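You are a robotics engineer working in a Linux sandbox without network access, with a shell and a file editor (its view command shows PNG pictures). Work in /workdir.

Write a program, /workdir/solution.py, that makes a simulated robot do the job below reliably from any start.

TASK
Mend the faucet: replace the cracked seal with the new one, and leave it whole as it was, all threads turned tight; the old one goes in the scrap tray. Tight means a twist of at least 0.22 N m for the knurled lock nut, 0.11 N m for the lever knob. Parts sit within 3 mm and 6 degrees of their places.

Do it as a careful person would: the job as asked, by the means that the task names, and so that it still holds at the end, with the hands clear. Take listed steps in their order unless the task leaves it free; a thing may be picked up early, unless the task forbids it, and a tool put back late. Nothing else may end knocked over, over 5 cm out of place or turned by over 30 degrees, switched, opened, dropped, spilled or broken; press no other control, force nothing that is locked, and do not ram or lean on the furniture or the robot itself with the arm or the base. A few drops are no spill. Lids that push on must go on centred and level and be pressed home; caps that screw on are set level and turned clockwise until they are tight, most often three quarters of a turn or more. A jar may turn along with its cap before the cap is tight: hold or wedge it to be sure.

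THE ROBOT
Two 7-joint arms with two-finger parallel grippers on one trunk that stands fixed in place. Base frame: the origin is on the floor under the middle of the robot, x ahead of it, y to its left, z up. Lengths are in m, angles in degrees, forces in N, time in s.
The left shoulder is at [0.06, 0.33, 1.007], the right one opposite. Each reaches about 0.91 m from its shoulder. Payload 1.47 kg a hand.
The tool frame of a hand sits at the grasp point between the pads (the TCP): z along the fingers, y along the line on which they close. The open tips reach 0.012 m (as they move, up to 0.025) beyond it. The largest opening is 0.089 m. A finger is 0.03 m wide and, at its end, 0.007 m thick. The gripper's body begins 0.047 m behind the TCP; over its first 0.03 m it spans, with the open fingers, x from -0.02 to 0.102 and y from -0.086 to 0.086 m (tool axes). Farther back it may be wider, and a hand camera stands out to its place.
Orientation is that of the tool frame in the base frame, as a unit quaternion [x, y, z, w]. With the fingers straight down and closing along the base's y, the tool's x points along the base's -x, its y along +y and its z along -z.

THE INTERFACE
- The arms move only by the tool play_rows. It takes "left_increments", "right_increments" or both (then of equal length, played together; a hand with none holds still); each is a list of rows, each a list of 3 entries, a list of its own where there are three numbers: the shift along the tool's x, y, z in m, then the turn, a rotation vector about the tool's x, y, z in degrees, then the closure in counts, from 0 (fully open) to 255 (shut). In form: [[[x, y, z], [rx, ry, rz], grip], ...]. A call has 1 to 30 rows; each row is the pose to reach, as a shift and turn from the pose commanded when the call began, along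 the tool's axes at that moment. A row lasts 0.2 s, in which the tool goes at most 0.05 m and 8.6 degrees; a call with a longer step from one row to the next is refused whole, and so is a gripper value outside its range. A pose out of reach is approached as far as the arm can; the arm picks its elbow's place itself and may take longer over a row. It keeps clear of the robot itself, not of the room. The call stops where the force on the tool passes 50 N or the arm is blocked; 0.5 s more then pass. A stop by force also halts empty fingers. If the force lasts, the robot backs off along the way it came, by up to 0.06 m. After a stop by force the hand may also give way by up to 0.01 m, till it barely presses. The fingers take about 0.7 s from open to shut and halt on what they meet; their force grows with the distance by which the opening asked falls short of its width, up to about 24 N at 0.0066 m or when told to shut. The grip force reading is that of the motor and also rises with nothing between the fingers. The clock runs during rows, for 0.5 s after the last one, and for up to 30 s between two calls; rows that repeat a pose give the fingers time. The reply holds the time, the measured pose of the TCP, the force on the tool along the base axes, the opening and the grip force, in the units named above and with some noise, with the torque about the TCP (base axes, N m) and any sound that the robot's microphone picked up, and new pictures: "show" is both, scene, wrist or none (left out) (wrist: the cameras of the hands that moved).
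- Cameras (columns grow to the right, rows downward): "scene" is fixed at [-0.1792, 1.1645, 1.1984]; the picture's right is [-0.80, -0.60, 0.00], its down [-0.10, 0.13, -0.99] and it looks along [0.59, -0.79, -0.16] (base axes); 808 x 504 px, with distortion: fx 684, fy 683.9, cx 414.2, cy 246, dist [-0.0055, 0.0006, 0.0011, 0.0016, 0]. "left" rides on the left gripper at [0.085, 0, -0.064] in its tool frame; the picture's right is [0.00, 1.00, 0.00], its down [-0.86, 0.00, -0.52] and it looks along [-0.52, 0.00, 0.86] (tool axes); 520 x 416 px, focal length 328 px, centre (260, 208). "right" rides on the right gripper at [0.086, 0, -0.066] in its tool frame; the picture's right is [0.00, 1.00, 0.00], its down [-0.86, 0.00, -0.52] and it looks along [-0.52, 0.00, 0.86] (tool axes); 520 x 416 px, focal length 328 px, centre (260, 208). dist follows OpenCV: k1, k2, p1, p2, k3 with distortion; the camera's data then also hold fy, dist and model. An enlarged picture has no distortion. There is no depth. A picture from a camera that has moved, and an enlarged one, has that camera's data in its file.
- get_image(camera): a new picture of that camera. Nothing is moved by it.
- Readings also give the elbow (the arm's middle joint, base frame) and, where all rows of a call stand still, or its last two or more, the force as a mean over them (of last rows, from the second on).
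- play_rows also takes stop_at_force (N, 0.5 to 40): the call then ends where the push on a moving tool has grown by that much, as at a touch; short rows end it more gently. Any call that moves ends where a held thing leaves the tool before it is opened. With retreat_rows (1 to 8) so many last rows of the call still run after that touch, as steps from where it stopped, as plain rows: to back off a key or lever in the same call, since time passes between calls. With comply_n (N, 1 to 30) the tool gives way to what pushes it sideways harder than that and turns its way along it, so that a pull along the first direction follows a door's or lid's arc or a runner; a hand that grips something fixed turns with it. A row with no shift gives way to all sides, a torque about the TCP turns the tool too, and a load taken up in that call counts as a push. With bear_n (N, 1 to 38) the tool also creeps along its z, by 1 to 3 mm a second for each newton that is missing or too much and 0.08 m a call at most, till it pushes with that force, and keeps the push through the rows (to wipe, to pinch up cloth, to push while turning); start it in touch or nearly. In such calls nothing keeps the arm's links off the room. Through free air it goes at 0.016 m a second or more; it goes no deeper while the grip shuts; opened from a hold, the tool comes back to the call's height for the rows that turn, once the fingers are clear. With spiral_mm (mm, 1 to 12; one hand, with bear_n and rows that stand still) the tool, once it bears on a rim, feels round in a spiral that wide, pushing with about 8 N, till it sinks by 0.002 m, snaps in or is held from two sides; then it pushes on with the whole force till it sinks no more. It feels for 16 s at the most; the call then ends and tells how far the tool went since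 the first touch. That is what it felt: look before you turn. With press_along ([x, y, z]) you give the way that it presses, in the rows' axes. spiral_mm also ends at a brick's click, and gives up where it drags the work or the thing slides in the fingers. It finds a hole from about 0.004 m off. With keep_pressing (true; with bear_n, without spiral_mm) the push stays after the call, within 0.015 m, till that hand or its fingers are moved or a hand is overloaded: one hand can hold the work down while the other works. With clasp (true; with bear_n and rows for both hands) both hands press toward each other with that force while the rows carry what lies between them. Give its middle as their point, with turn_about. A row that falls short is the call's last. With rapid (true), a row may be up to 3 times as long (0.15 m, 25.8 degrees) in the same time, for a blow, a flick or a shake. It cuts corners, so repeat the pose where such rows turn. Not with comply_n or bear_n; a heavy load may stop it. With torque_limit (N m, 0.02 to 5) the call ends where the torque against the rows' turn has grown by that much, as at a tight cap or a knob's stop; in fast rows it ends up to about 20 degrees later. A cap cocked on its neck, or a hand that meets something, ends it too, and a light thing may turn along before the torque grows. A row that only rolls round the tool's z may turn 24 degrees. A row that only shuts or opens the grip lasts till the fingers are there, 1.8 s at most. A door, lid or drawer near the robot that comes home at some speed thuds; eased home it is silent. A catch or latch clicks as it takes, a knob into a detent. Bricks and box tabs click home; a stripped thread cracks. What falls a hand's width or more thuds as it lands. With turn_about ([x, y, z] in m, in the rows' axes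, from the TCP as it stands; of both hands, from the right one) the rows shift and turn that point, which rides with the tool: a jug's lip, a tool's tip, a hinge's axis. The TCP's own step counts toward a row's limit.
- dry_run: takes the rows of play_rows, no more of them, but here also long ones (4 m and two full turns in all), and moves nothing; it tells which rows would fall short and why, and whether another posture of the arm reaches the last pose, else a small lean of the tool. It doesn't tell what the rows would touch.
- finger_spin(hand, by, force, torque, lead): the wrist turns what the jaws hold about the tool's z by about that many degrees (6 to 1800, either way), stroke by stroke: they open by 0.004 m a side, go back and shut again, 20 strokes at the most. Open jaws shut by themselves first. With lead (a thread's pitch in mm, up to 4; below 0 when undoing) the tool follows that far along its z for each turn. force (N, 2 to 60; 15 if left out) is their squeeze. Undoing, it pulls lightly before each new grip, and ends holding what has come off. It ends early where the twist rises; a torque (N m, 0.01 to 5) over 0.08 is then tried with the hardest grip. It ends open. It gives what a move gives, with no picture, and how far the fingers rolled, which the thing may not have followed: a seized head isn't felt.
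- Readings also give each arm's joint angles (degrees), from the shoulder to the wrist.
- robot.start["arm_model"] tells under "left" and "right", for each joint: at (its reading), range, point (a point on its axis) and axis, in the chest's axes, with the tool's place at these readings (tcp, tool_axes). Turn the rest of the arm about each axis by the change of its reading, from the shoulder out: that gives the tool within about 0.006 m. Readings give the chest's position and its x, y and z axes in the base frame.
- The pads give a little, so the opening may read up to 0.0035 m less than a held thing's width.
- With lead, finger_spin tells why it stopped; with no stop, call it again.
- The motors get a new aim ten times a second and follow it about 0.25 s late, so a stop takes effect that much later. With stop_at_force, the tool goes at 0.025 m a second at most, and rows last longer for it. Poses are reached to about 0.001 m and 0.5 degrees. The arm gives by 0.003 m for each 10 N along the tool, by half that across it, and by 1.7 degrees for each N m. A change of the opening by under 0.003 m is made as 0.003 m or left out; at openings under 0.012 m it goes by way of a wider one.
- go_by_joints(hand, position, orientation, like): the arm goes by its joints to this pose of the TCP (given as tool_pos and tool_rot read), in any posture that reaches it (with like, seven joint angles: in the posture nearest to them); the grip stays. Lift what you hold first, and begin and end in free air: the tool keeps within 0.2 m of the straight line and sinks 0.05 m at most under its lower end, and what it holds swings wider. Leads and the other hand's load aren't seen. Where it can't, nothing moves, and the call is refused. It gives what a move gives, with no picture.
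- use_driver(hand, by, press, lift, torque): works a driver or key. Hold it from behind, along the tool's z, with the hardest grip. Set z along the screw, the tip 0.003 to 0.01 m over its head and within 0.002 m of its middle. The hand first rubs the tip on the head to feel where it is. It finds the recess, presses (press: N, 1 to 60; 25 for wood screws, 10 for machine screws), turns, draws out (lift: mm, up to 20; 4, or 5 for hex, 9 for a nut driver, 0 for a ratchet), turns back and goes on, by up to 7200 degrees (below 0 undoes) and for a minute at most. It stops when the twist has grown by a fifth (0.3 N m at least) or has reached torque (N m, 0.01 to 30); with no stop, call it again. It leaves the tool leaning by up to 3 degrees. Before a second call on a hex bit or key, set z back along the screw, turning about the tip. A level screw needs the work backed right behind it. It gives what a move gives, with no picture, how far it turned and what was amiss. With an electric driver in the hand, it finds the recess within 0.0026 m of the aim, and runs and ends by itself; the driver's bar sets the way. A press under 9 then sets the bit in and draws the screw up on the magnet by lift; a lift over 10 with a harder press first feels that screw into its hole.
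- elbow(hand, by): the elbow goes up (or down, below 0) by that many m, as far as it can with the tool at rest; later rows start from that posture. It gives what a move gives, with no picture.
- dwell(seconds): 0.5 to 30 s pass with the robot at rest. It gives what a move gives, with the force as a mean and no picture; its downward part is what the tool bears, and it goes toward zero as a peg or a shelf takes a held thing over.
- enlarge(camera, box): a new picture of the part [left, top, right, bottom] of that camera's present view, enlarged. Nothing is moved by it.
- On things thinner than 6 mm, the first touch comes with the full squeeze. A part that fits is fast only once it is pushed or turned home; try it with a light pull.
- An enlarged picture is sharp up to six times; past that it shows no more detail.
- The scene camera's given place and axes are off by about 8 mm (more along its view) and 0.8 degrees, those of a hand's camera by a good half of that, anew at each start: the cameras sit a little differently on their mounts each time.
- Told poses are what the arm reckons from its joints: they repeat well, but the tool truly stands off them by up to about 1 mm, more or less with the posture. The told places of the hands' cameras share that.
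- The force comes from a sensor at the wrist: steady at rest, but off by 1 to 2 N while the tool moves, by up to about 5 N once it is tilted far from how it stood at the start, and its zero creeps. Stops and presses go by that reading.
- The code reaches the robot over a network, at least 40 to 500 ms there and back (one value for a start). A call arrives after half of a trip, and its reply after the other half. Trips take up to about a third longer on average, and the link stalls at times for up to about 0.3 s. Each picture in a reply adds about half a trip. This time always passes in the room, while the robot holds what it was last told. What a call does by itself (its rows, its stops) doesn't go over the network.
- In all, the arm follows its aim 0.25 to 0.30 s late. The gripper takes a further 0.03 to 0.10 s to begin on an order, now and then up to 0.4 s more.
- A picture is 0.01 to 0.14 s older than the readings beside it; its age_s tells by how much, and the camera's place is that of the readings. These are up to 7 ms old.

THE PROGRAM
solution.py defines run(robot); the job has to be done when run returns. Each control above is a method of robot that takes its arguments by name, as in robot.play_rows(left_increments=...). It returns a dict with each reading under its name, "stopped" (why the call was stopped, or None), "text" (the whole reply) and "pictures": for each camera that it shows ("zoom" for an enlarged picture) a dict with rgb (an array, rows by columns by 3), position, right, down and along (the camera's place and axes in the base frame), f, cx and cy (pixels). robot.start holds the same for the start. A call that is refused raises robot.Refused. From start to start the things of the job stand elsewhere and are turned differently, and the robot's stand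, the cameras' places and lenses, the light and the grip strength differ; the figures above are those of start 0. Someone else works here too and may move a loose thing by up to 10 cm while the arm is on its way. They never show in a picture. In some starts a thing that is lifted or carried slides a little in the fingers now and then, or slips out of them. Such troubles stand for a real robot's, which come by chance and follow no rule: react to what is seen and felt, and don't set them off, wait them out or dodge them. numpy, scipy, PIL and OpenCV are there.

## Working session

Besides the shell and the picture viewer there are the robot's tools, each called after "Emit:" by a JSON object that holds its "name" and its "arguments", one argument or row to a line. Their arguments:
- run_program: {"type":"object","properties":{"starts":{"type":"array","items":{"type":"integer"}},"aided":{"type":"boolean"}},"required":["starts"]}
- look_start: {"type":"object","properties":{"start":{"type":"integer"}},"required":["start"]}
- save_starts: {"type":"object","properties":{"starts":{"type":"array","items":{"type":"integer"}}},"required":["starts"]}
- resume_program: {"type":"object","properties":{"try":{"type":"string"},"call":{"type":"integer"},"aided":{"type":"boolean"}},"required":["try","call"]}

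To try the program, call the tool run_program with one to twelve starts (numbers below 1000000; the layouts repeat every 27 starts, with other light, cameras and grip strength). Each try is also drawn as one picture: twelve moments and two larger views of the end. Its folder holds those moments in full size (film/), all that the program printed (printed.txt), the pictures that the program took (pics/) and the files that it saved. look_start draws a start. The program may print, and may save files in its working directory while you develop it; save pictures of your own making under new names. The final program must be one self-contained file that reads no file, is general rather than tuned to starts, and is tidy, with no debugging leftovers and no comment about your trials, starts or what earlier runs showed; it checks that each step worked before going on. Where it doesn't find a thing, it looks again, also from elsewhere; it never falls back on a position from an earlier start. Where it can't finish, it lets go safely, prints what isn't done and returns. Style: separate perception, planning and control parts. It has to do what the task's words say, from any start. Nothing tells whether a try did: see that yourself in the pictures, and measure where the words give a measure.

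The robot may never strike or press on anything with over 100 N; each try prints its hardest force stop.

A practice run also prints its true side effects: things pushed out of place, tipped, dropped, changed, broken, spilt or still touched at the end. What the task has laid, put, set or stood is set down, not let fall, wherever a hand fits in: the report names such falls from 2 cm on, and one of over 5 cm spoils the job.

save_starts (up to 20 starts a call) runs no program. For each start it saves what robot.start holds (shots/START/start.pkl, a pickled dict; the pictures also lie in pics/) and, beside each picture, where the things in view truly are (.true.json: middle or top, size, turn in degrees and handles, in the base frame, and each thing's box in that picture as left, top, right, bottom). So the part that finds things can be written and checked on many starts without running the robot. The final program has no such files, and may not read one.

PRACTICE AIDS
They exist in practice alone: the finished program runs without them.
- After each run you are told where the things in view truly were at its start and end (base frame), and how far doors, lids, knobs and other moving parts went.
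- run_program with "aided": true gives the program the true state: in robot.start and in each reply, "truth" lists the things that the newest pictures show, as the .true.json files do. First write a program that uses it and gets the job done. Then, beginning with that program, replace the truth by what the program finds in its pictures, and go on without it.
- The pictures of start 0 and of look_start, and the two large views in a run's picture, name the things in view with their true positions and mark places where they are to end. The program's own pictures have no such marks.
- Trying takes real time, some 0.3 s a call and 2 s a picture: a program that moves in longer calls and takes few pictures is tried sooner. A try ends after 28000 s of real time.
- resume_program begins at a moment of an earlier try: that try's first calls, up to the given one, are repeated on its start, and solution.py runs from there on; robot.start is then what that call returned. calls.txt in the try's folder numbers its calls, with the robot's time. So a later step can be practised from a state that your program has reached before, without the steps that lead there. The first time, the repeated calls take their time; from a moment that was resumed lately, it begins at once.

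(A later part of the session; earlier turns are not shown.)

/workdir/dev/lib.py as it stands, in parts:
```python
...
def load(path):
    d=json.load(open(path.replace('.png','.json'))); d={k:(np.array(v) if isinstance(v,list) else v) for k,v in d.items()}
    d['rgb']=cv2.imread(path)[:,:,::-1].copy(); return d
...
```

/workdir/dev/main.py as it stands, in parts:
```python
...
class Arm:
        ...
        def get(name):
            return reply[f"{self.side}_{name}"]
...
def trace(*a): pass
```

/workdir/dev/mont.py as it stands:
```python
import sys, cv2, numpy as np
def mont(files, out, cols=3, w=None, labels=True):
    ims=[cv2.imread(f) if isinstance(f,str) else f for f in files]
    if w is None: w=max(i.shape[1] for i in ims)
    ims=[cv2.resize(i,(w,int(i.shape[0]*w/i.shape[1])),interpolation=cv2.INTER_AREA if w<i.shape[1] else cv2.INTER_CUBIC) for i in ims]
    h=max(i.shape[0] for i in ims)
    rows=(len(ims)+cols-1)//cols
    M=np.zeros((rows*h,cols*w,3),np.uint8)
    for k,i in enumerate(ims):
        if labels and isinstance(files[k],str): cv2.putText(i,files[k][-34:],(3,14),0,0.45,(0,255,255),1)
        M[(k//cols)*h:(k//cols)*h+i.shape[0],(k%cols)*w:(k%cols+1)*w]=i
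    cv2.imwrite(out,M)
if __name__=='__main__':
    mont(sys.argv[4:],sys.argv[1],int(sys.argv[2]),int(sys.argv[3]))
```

```bash
cd /workdir/dev; cat off.py | head -60; cat harness.py; grep -n "lying\|=====" ../runs/040_start8/trace.txt | tail -32 | cut -c1-190
```

```text
"""offline helpers"""
import main,pickle,glob,json,re
from main import *
from mont import mont
np.set_printoptions(precision=4,suppress=True,linewidth=200,legacy='1.25')
def verbose(on=True): main.trace=(lambda *a: print('   ',*[f'{x:.4g}' if isinstance(x,float) else f'<{x.origin.round(4)} yaw {x.yaw:.1f} lean {x.lean:.1f}>' if isinstance(x,Pose) else x for x in a])) if on else (lambda *a:None)
def pic(path):
    d=json.load(open(path.replace('.png','.json'))); d['rgb']=cv2.imread(path)[:,:,::-1].copy(); return d
def camera_of(start):
    d=pickle.load(open(f'/workdir/shots/{start}/start.pkl','rb'))
    return HandCamera(d['pictures']['left'],Pose(d['left_tool_pos'],Rotation.from_quat(d['left_tool_rot']).as_matrix()))
def draw(view,items,bodies=(),zoom=1):
    im=np.ascontiguousarray(cv2.resize(view.rgb[:,:,::-1].astype(np.uint8),None,fx=zoom,fy=zoom,interpolation=cv2.INTER_CUBIC))
    for shape,pose,*col in items:
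        P,D=shape.edges(pose.to_local(view.pose.origin)); W=pose.to_world(P); ok=~hidden(view,W,[(shape,pose),*bodies])
        for u in (view.project(W[ok])+.5)*zoom-.5: cv2.circle(im,(int(u[0]*16),int(u[1]*16)),16,col[0] if col else (0,255,0),-1,cv2.LINE_AA,4)
    return im
def rim_map(items,rs,zs,arc=None):
    """items: (view,pose); mean edge support of circles (r,z) in mm"""
    M=np.zeros((len(zs),len(rs))); a=np.linspace(0,360,120,endpoint=False)
    for v,pose in items:
        aa=a if arc is None else azimuth(pose.to_local(v.pose.origin))+np.linspace(*arc,60)
        for i,r in enumerate(rs):
            M[:,i]+=edge_support(v,r/1000*heading(aa),heading(aa+90),pose,np.array([slide(pose.axes[:,2]*z/1000) for z in zs]),1,.12)
    return M/len(items)
def rim_peaks(M,rs,zs,n=10):
    pk=np.argwhere(ndimage.maximum_filter(M,7)==M); pk=sorted(pk,key=lambda p:-M[tuple(p)])[:n]
    return [(round(float(rs[j]),1),round(float(zs[i]),1),round(float(M[i,j]),2)) for i,j in pk]
PARTS={p.name:p for p in (KNOB,LEVER,DOME,NUT,GLIDE,TOP_SEAL,OLD_SEAL,NEW_SEAL,SPOUT)}
class Run:
    """a run's log: R.view(call) gives the calibrated View of that call's picture"""
    def __init__(s,name):
        s.dir=(glob.glob(f'/workdir/runs/{name}')+glob.glob(f'/workdir/runs/{name}*'))[0]; s.S=pickle.load(open(s.dir+'/log.pkl','rb')); s.log=s.S['log']
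        st=s.log[0][2]; s.state=pickle.loads(s.S['extra'][min(s.S['extra'])]) if s.S['extra'] else None
        s.side=s.state['side'] if s.state else 'left'
        s.cam=HandCamera(pic(s.dir+f'/pics/000_{s.side}.png'),Pose(st[s.side+'_tool_pos'],Rotation.from_quat(st[s.side+'_tool_rot']).as_matrix()))
        if s.state: s.cam.mount=Pose(*s.state['mount']); s.cam.wood=s.state['wood']; s.foot=s.state['foot']
        files=sorted(f for f in glob.glob(s.dir+'/pics/*.png') if not f.split('/')[-1].startswith('000')); files.sort(key=lambda f:int(f.split('/')[-1].split('_')[0]))
        calls=[i for i,l in enumerate(s.log) if i and l[2].get('pictures')]
        s.files=dict(zip(calls,files[-len(calls):]))
    def view(s,n):
        w=[l[2][s.side+'_gripper_width'] for l in s.log[:n+1] if s.side+'_gripper_width' in l[2]][-1]
        return s.cam.view(pic(s.files[n]),w)
    def truth(s,n): return {t['name']:t for t in s.log[n][2].get('truth') or []}
    def bench(s,n):
        d=pickle.loads(s.S['extra'][max(k for k in s.S['extra'] if k<=n)]); b=Bench(d['foot'],TableMap(d['foot']),*d['yaws'],d['peg'],d['tray'] and Pose(*d['tray']),{PARTS[k]:Pose(*v) for k,v in d['places'].items()})
        b.table.bare=d['bare']; b.table._update(); return b
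def known_views(runs,part):
    """(kind,view,pose) with the part at a known height"""
    out=[]
    for R in runs:
        txt=open(R.dir+'/trace.txt').read().split('\n'); last=None
        for i,l in enumerate(txt):
            m=re.match(rf'\[(\d+) \d+s\] lying {part.name} <\[(.*?)\] yaw (\S+) .*> (\S+) True',l)
            if m and int(m[1])>45: last=upright(np.array(m[2].split(),float),float(m[3])); out.append(('far',R.view(int(m[1])),last))
            m=re.match(rf'\[(\d+) \d+s\] grip {part.name}',l)
            if m:
                n=int(m[1])+1
                if any(x.startswith(f'[{n} ') and 'held' in x for x in txt[i:i+9]):
                    v=R.view(n)

# ---------------- dev harness ----------------
import pickle as _pickle, traceback as _tb, time as _time
np.set_printoptions(precision=4,suppress=True,linewidth=200,legacy='1.25')
_S={'n':0,'t':0,'seen':{},'log':[],'extra':{}}
def _fmt(x):
    if isinstance(x,Pose): return f'<{x.origin.round(4)} yaw {x.yaw:.1f} lean {x.lean:.1f}>'
    if isinstance(x,(float,np.floating)): return f'{x:.4g}'
    return str(x)
_F=open('trace.txt','w',buffering=1)
def _p(*a): print(*a,file=_F)
def _save():
    b,a=_R[0].bench,_R[0].arm
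    _S['extra'][_S['n']]=_pickle.dumps(dict(step=_S['step'],side=a.side,grip=a.grip,mount=(a.camera.mount.origin,a.camera.mount.axes),wood=a.camera.wood,foot=b.foot,bare=b.table.bare,
        yaws=(b.yaw,b.lever_yaw,b.spout_yaw),peg=b.peg,tray=b.tray and (b.tray.origin,b.tray.axes),places={k.name:(v.origin,v.axes) for k,v in b.places.items()}))
    _pickle.dump(_S,open('log.pkl','wb'))
_R=[]; _steps=Repair.steps
def _st(s): _R[:]=[s]; return _steps(s)
Repair.steps=_st
def trace(*a):
    if a[0]=='=====': _S['step']=a[1]; _save()
    _p(f"[{_S['n']} {_S['t']:.0f}s]",*[_fmt(x) for x in a])
class _Rec:
    def __init__(s,r): s._r=r; s.start=r.start; s.Refused=r.Refused; s._note('start',{},r.start)
    def _note(s,name,k,r):
        _S['t']=r.get('t',_S['t'])
        _S['log'].append((name,k,{a:({c:{x:y for x,y in p.items() if x!='rgb'} for c,p in b.items()} if a=='pictures' else b) for a,b in r.items() if a!='text' or name=='finger_spin'}))
        for t in r.get('truth') or []:
            if t['name']=='scrap tray' and 'top' in t or not any(w in t['name'] for w in ('seal','spout','glide','dome','lever','nut','tray','leaflet')): continue
            v=np.array([*t.get('centre',t.get('top')),t.get('yaw',0)/1000*(t['name'] in('swivel spout','faucet lever')),t.get('tilt',0)/1000]); o=_S['seen'].get(t['name'])
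            if r.get('pictures') and (o is None or np.abs(v-o).max()>.0005):
                _S['seen'][t['name']]=v; _p(f"      TRUE {t['name']} {v[:3]} yaw {t.get('yaw')} tilt {t.get('tilt')}")
        if r.get('stopped') and 'changed by as much' not in r['stopped'] and 'touch' not in r['stopped']: _p(f"      STOP[{_S['n']}] {r['stopped'][:150]}")
        if 'heard' in r.get('text',''): _p('      SOUND',[l for l in r['text'].split('\n') if 'heard' in l])
    def __getattr__(s,name):
        f=getattr(s._r,name)
        def call(**k):
            r=f(**k); _S['n']+=1; s._note(name,k,r); return r
        return call
_run=run
def run(robot):
    t0=_time.time()
    try: _run(_Rec(robot))
    except Exception: print(_tb.format_exc()[-700:]); _p(_tb.format_exc())
    _pickle.dump(_S,open('log.pkl','wb')); print('calls',_S['n'],'pics',sum(bool(l[2].get('pictures')) for l in _S['log']),'sim',_S['t'],'real',round(_time.time()-t0),'cpu',round(_time.process_time()))
28:[38 71s] lying new seal <[ 0.7087 -0.0474  0.7398] yaw 0.0 lean 0.0> 0.802 True [-0.3626 -0.1022 -1.0949]
29:[38 71s] ===== take off the lever knob
65:[158 280s] lying lever knob <[0.5172 0.1507 0.7398] yaw -21.2 lean 0.0> 0.444 True [ 0.7401 -1.0981 -0.9334]
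66:[158 280s] ===== take off the faucet lever
78:[184 321s] lying faucet lever <[0.6774 0.4071 0.7398] yaw 7.4 lean 0.0> 0.5436 True [-0.4282 -0.123  -0.1717]
79:[184 321s] ===== take off the dome cover
90:[210 360s] lying dome cover <[0.5178 0.247  0.7398] yaw -40.2 lean 0.0> 0.5874 True [-0.4364 -0.1155 -0.5621]
91:[210 360s] ===== take off the knurled lock nut
120:[321 560s] lying knurled lock nut <[0.5817 0.4385 0.7398] yaw 41.7 lean 0.0> 0.6062 True [ 0.6167  0.4481 -0.4142]
121:[321 560s] ===== take off the glide ring
134:[349 603s] lying glide ring <[0.5016 0.3588 0.7398] yaw 33.9 lean 0.0> 0.7285 True [-0.4431 -0.0668  0.3023]
135:[349 603s] ===== set the spout and its top seal on the peg
159:[387 667s] ===== put the cracked seal in the scrap tray
175:[422 730s] lying cracked seal <[ 0.5933 -0.0095  0.7428] yaw 14.5 lean 0.0> 0 True [ 0.2622 -0.6445 -0.4451]
176:[422 730s] ===== fit the new seal
180:[442 761s] lying new seal <[ 0.7093 -0.0492  0.7398] yaw 0.0 lean 0.0> 0.656 True [-0.3761 -0.0872 -1.1576]
190:[463 795s] lying new seal <[0.6142 0.3265 0.7398] yaw 59.8 lean 0.0> 0.7005 True [-0.4046 -0.1007 -1.1415]
192:[468 803s] lying new seal <[0.6139 0.3265 0.7398] yaw 59.8 lean 0.0> 0.6947 True [-0.3965 -0.0814 -1.1727]
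209:[504 858s] lying new seal <[ 0.4863 -0.121   0.7398] yaw -16.6 lean 0.0> 0 False [ 0.0188 -0.0101  0.0136]
211:[510 868s] lying new seal <[ 0.6258 -0.2772  0.7398] yaw 0.0 lean 0.0> 0.3447 True [-0.4021 -0.1048 -1.0457]
213:[519 882s] lying new seal <[ 0.6081 -0.2649  0.7398] yaw 0.0 lean 0.0> 0.1626 True [-0.4225 -0.1078 -0.7255]
215:[524 889s] lying new seal <[ 0.4991 -0.3501  0.7398] yaw 0.0 lean 0.0> 0.383 True [-0.4296 -0.1084 -0.9621]
217:[533 901s] lying new seal <[ 0.5117 -0.3379  0.7398] yaw 0.0 lean 0.0> 0.103 True [-0.4276 -0.1075 -0.7009]
219:[541 912s] lying new seal <[ 0.6309 -0.3474  0.7398] yaw 0.0 lean 0.0> 0.4482 True [-0.4456 -0.0939 -0.8019]
```

```bash
cd /workdir/dev; python3 - <<'E'
import glob,re,collections
d=collections.defaultdict(list)
for f in glob.glob('../runs/040_start*/trace.txt'):
    if 'start8' in f: continue
    for l in open(f):
        m=re.search(r'lying (.*?) [\[(P<].* ([0-9.]+) (True|False)',l)
        if m: d[m.group(1)].append(float(m.group(2)))
for k,v in d.items(): print(k,len(v),[round(x,2) for x in sorted(v)])
E
grep -h "held" ../runs/040_start2/trace.txt | cut -c1-200 | head -30
```

```text
new seal 26 [0.35, 0.54, 0.68, 0.69, 0.69, 0.7, 0.7, 0.7, 0.7, 0.71, 0.71, 0.71, 0.71, 0.73, 0.73, 0.74, 0.75, 0.78, 0.79, 0.8, 0.8, 0.8, 0.81, 0.82, 0.83, 0.83]
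lever knob 21 [0.0, 0.4, 0.42, 0.43, 0.45, 0.45, 0.46, 0.46, 0.46, 0.46, 0.47, 0.47, 0.47, 0.48, 0.48, 0.48, 0.49, 0.49, 0.49, 0.5, 0.51]
faucet lever 19 [0.49, 0.49, 0.49, 0.51, 0.51, 0.52, 0.53, 0.53, 0.53, 0.53, 0.54, 0.55, 0.55, 0.56, 0.56, 0.56, 0.56, 0.57, 0.59]
dome cover 19 [0.47, 0.47, 0.49, 0.5, 0.5, 0.52, 0.54, 0.56, 0.56, 0.57, 0.57, 0.58, 0.59, 0.59, 0.6, 0.61, 0.62, 0.62, 0.64]
knurled lock nut 31 [0.0, 0.25, 0.26, 0.28, 0.28, 0.29, 0.3, 0.3, 0.32, 0.34, 0.56, 0.57, 0.58, 0.58, 0.59, 0.6, 0.6, 0.61, 0.61, 0.61, 0.62, 0.62, 0.63, 0.63, 0.63, 0.64, 0.64, 0.65, 0.66, 0.66, 0.69]
glide ring 19 [0.69, 0.69, 0.69, 0.69, 0.7, 0.7, 0.7, 0.71, 0.71, 0.71, 0.71, 0.72, 0.72, 0.72, 0.72, 0.72, 0.72, 0.73, 0.75]
cracked seal 11 [0.0, 0.0, 0.3, 0.32, 0.36, 0.36, 0.38, 0.38, 0.39, 0.4, 0.41]
[119 213s] held lever knob [-0.0005  0.0003  0.0291] change [-0.067   0.0131  0.0968] [ 0.   0.4 -0. ] 0.543 world <[0.6431 0.1623 0.9439] yaw 73.7 lean 0.4>
[121 214s] held lever knob [-0.0005  0.0003  0.0292] change [-0.0884  0.0136  0.0403] [ 0.   0.3 -0. ] 0.5566 world <[0.643  0.1624 0.955 ] yaw 73.7 lean 0.4>
[145 250s] held faucet lever [0.0004 0.0002 0.0269] change [ 0.277  -0.2412  0.3741] [0.  0.3 0. ] 0.5225 world <[0.6434 0.1628 0.9129] yaw -46.2 lean 0.3>
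[147 252s] held faucet lever [0.0006 0.0003 0.0267] change [ 0.5295 -0.3267  0.5369] [0.  0.2 0. ] 0.5328 world <[0.6441 0.1624 0.9561] yaw -46.2 lean 0.2>
[171 288s] held dome cover [-0.0003  0.0003  0.0248] change [ 0.0389 -0.69   -0.0361] [-0.   1.2 -0. ] 0.6706 world <[0.6432 0.1625 0.8985] yaw -16.0 lean 1.2>
[173 291s] held dome cover [-0.      0.0002  0.0244] change [ 0.3452 -0.5904  0.3726] [-0.   2.3  0. ] 0.4998 world <[0.6434 0.1632 0.9559] yaw -16.0 lean 2.3>
[271 466s] held knurled lock nut [0.0005 0.0003 0.0237] change [0.4845 0.0549 0.224 ] [ 0.   0.5 -0. ] 0.6082 world <[0.6435 0.1639 0.9005] yaw 74.0 lean 0.3>
[273 470s] held knurled lock nut [0.0005 0.0003 0.0237] change [0.5238 0.0652 0.1916] [ 0.   0.3 -0. ] 0.635 world <[0.6436 0.1645 0.9559] yaw 74.0 lean 0.2>
[299 508s] held glide ring [0.0011 0.0003 0.0229] change [ 1.1197 -0.1504  1.0784] [-0.  -3.2 -0. ] 0.5208 world <[0.6444 0.1627 0.8776] yaw -15.6 lean 3.2>
[301 512s] held glide ring [0.0002 0.0003 0.0238] change [ 0.2253 -0.2116  0.1627] [0.  0.3 0. ] 0.4019 world <[0.6434 0.1632 0.9561] yaw -15.6 lean 0.3>
[331 556s] held swivel spout [ 0.0414 -0.0001  0.0767] change [-0.8653 -0.0751  0.9577] [ 0.   0.8 -0. ] 0.5431 world <[0.6437 0.1628 0.8187] yaw 154.6 lean 0.6>
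[334 565s] held swivel spout [0.0414 0.0001 0.0767] change [0.0284 0.1371 0.0245] [-0. -0. -0.] 0.604 world <[0.6446 0.1622 0.9596] yaw 154.7 lean 0.6>
[341 576s] held swivel spout [0.0419 0.0001 0.0769] change [-0.5272  0.0428  0.0785] [-0.   0.6 -0. ] 0.6605 world <[0.6043 0.3357 0.8255] yaw -134.2 lean 0.7>
[344 580s] held swivel spout [0.042  0.0001 0.0769] change [-0.0625 -0.0354 -0.0244] [-0.   0.1 -0. ] 0.6965 world <[0.6034 0.3364 0.8072] yaw -134.5 lean 0.7>
      STOP[389] stopped in row 8 (left hand): the held thing left the tool; the commanded pose is now the measured one
[431 719s] held new seal [0.0017 0.0004 0.0239] change [ 1.8331 -0.3482  1.3499] [ 0.   0.1 -0. ] 0.5685 world <[0.6281 0.0136 0.742 ] yaw -59.2 lean 0.1>
[433 721s] held new seal [0.0019 0.0004 0.0236] change [ 2.0471 -0.3528  1.636 ] [-0.   0.1 -0. ] 0.6286 world <[0.6284 0.0134 0.7921] yaw -59.1 lean 0.1>
[441 734s] held new seal [0.0019 0.0004 0.0237] change [ 2.0737 -0.3711  1.6116] [-0.   0.1 -0. ] 0.6233 world <[0.6449 0.1639 0.9599] yaw 38.8 lean 0.3>
[450 754s] held new seal [-0.0158  0.0006  0.0179] change [-1.0895 -0.5691  0.1815] [ 0. -1. -0.] 0.6216 world <[0.6432 0.1623 0.8908] yaw 39.5 lean 1.3>
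[471 789s] held swivel spout [0.0425 0.0004 0.0771] change [-2.0196  0.3778  1.0801] [-0.   0.7  0. ] 0.5648 world <[0.6056 0.3364 0.7535] yaw -135.6 lean 0.7>
[473 793s] held swivel spout [0.0424 0.0003 0.0772] change [ 0.1259 -0.0509 -0.0919] [ 0.  -0.1 -0. ] 0.6625 world <[0.6059 0.3362 0.8214] yaw -135.6 lean 0.6>
[476 800s] held swivel spout [0.0424 0.0002 0.0772] change [-0.0204 -0.1539  0.0282] [-0.  0.  0.] 0.6569 world <[0.6433 0.1639 0.9631] yaw 157.0 lean 0.0>
[480 807s] held swivel spout [0.0426 0.0002 0.0772] change [-0.1698  0.0331  0.0703] [-0.   0.1 -0. ] 0.6693 world <[0.6432 0.1623 0.889 ] yaw 156.5 lean 0.5>
[503 844s] held glide ring [0.0008 0.0003 0.0241] change [ 0.1846 -0.3182 -0.1736] [0.  0.8 0. ] 0.6472 world <[0.6199 0.5398 0.7404] yaw 20.9 lean 0.8>
[505 846s] held glide ring [0.0008 0.0003 0.024 ] change [ 0.1578 -0.2629 -0.1484] [0.  1.2 0. ] 0.4375 world <[0.6203 0.54   0.7904] yaw 20.9 lean 1.2>
[511 857s] held glide ring [0.0008 0.0004 0.0241] change [ 0.1846 -0.3919 -0.1737] [0.  1.3 0. ] 0.3916 world <[0.6438 0.1624 0.9549] yaw -16.1 lean 1.2>
[541 901s] held knurled lock nut [-0.0058  0.0004  0.0234] change [-5.6754 -0.3904  0.6398] [-0. -5. -0.] 0.2346 world <[0.5269 0.4285 0.7412] yaw 11.9 lean 5.0>
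[543 902s] held knurled lock nut [-0.0001 -0.0002  0.0241] change [ 0.0148  0.2143 -0.0133] [0.  1.3 0. ] 0.2092 world <[0.5318 0.4301 0.7903] yaw 11.9 lean 1.3>
[562 926s] held knurled lock nut [-0.0059  0.0004  0.0235] change [-5.854  -0.4002  0.4694] [-0.  -3.8 -0. ] 0.2796 world <[0.5337 0.4416 0.741 ] yaw 13.4 lean 3.8>
[565 929s] held knurled lock nut [-0.0037  0.0002  0.0212] change [-3.7026 -0.1616  2.7747] [-0.  -3.9 -0. ] 0.2215 world <[0.5365 0.4424 0.7933] yaw 13.4 lean 3.9>
```

```bash
cd /workdir/dev; python3 - <<'E'
import pickle,glob,numpy as np
for d in sorted(glob.glob('../runs/040_start*')):
    S=pickle.load(open(d+'/log.pkl','rb')); L=S['log']
    f=[(i,l[2]['left_finger_force'],l[2]['left_gripper_width']) for i,l in enumerate(L) if 'left_increments' in l[1] and l[1]['left_increments'][-1][2]==146]
    e=[l[2]['left_finger_force'] for i,l in enumerate(L) if 'left_increments' in l[1] and 0<l[1]['left_increments'][-1][2]<140]
    print(d[-8:],[x[1] for x in f],'w',sorted({round(x[2],3) for x in f}),'empty max',max(e), [(i) for i,l in enumerate(L) if 'left the tool' in (l[2].get('stopped') or '')])
E
sed -n 176,200p ../runs/040_start8/trace.txt | cut -c1-170; grep -n -A22 "===== fit the new" ../runs/040_start8/trace.txt | cut -c1-170 | tail -12
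```

```text
0_start0 [2.5, 2.3, 2.8, 2.4, 2.8, 2.4, 2.4, 23.4, 24.4, 23.8] w [0.037, 0.038, 0.052] empty max 0.2 []
0_start1 [2.8, 2.5, 2.4, 2.4, 2.7, 2.6, 2.2, 27.5, 27.9, 27.8] w [0.038, 0.039, 0.051] empty max 0.5 []
_start10 [2.0, 2.3, 2.2, 1.6, 1.7, 2.5, 2.5, 2.0, 1.8, 27.9, 28.2, 28.1] w [0.038, 0.039, 0.05] empty max 0.3 []
_start11 [3.2, 2.8, 3.1, 3.1, 3.7, 3.1, 3.1, 28.0, 28.2, 28.1] w [0.039, 0.052] empty max 0.2 []
_start12 [2.9, 2.8, 2.6, 2.1, 2.9, 3.2, 2.2, 2.6, 2.7, 2.6, 2.8, 2.1, 3.0, 2.6, 2.5, 2.2, 2.7, 2.9, 2.9, 2.9, 26.0, 24.9, 26.2] w [0.039, 0.04, 0.052] empty max 0.3 [157]
_start13 [2.1, 1.6, 2.0, 2.1, 1.8, 1.8, 2.0, 27.8, 27.7, 27.8] w [0.038, 0.051] empty max 0.3 [367]
0_start2 [3.1, 2.9, 2.8, 2.2, 3.0, 2.9, 2.9, 3.2, 2.6, 27.6, 27.7, 28.2] w [0.039, 0.051] empty max 0.7 [389]
0_start4 [2.5, 2.4, 2.0, 2.9, 2.7, 2.2, 3.0, 2.9, 2.6, 2.5, 2.8, 2.7, 2.4, 3.0, 28.4, 28.2, 27.8] w [0.038, 0.039, 0.051] empty max 0.6 [401]
0_start5 [2.0, 2.2, 2.2, 2.1, 2.2, 1.7, 2.4, 2.0, 2.2, 27.6, 28.2, 27.8] w [0.038, 0.051, 0.052] empty max 0.3 []
0_start7 [2.1, 2.5, 2.3, 1.4, 2.3, 1.8, 1.8, 2.5, 23.0, 22.7, 22.9] w [0.038, 0.039, 0.051] empty max 0.4 [419]
0_start8 [2.0, 2.0, 2.3, 2.6, 2.5, 2.1, 2.3, 1.9, 1.9, 1.9, 2.9, 2.2, 0.0, 0.2, 0.1, 0.0, 0.2, 0.1, 0.1, 0.1, 0.1, 0.0, 0.0, 0.1, 0.0, 0.1, 0.0, 0.0, 0.0, 0.0, 0.0, 0.0, 0.2, 0.0] w [0.036, 0.038, 0.039] empty max 0.2 [477]
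0_start9 [2.3, 2.7, 3.0, 2.6, 2.6, 2.8, 2.8, 2.3, 3.0, 25.4, 25.5, 25.6] w [0.039, 0.051] empty max 0.4 []
[422 730s] ===== fit the new seal
[427 738s] at [0.6622 0.1525 0.9941] [39.3 30.1 -0.1] [ 66.   28.1 -51.3  94.8  -5.5  51.2  63.6]
[431 743s] post [ 0.4576 -0.0573  0.    ] 0.5097
[441 761s] at [ 0.7065 -0.0462  0.8248] [-30.1   7.9  -0.4] [ 37.5  66.9 -20.2  40.1  20.5  67.3  -6.4]
[442 761s] lying new seal <[ 0.7093 -0.0492  0.7398] yaw 0.0 lean 0.0> 0.656 True [-0.3761 -0.0872 -1.1576]
[446 768s] table touch 0.06643
[448 771s] grip new seal 0.0384 [ 0.7 -0.5  1.8]
      TRUE new seal [ 0.71  -0.049  0.744] yaw -91.0 tilt 0
[449 771s] held new seal [-0.0006 -0.0003  0.0269] change [1.1803 0.266  0.7228] [0. 0. 0.] 0.6009 world <[ 0.7105 -0.0494  0.7406] yaw -30.6 lean 0.0>
[456 786s] at [0.6129 0.3257 0.8421] [59.7  8.6  0.2] [ 41.7  28.5 -42.7 111.1  16.1  44.4  51.8]
      TRUE new seal [0.614 0.328 0.82 ] yaw -1.0 tilt 1
[457 786s] park new seal <[0.614  0.3274 0.7398] yaw 59.7 lean 0.0> 0.06847
[459 791s] down [ 0.1156 -0.0503 -1.3332]
      TRUE new seal [0.614 0.327 0.744] yaw -1.0 tilt 0
[463 795s] lying new seal <[0.6142 0.3265 0.7398] yaw 59.8 lean 0.0> 0.7005 True [-0.4046 -0.1007 -1.1415]
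[467 803s] at [0.6138 0.3267 0.823 ] [-0.2 -0.1 -0.2] [ 21.9  28.1 -24.  106.9  15.1  48.2 -10. ]
[468 803s] lying new seal <[0.6139 0.3265 0.7398] yaw 59.8 lean 0.0> 0.6947 True [-0.3965 -0.0814 -1.1727]
[471 808s] table touch 0.3606
[473 811s] grip new seal 0.0363 [-0.2 -0.2  2.1]
      TRUE new seal [0.615 0.326 0.744] yaw -1.0 tilt 0
[474 811s] held new seal [ 0.0024 -0.0004  0.0239] change [2.5358 0.3668 1.0381] [ 0.  -0.3 -0. ] 0.5429 world <[0.6164 0.3267 0.7412] yaw -0.5 lean 0.3>
      TRUE new seal [0.615 0.326 0.795] yaw 0.0 tilt 0
[476 813s] held new seal [ 0.0024 -0.0003  0.0239] change [2.4954 0.2947 1.0742] [ 0.  -0.2 -0. ] 0.676 world <[0.6161 0.3265 0.7916] yaw -0.5 lean 0.2>
      STOP[477] stopped in row 7 (left hand): the held thing left the tool; the commanded pose is now the measured one
      SOUND ['heard: thud']
187-[457 786s] park new seal <[0.614  0.3274 0.7398] yaw 59.7 lean 0.0> 0.06847
188-[459 791s] down [ 0.1156 -0.0503 -1.3332]
189-      TRUE new seal [0.614 0.327 0.744] yaw -1.0 tilt 0
190-[463 795s] lying new seal <[0.6142 0.3265 0.7398] yaw 59.8 lean 0.0> 0.7005 True [-0.4046 -0.1007 -1.1415]
191-[467 803s] at [0.6138 0.3267 0.823 ] [-0.2 -0.1 -0.2] [ 21.9  28.1 -24.  106.9  15.1  48.2 -10. ]
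192-[468 803s] lying new seal <[0.6139 0.3265 0.7398] yaw 59.8 lean 0.0> 0.6947 True [-0.3965 -0.0814 -1.1727]
193-[471 808s] table touch 0.3606
194-[473 811s] grip new seal 0.0363 [-0.2 -0.2  2.1]
195-      TRUE new seal [0.615 0.326 0.744] yaw -1.0 tilt 0
196-[474 811s] held new seal [ 0.0024 -0.0004  0.0239] change [2.5358 0.3668 1.0381] [ 0.  -0.3 -0. ] 0.5429 world <[0.6164 0.3267 0.7412] yaw -0.5 lean 0.3>
197-      TRUE new seal [0.615 0.326 0.795] yaw 0.0 tilt 0
198-[476 813s] held new seal [ 0.0024 -0.0003  0.0239] change [2.4954 0.2947 1.0742] [ 0.  -0.2 -0. ] 0.676 world <[0.6161 0.3265 0.7916] yaw -0.5 lean 0.2>
```

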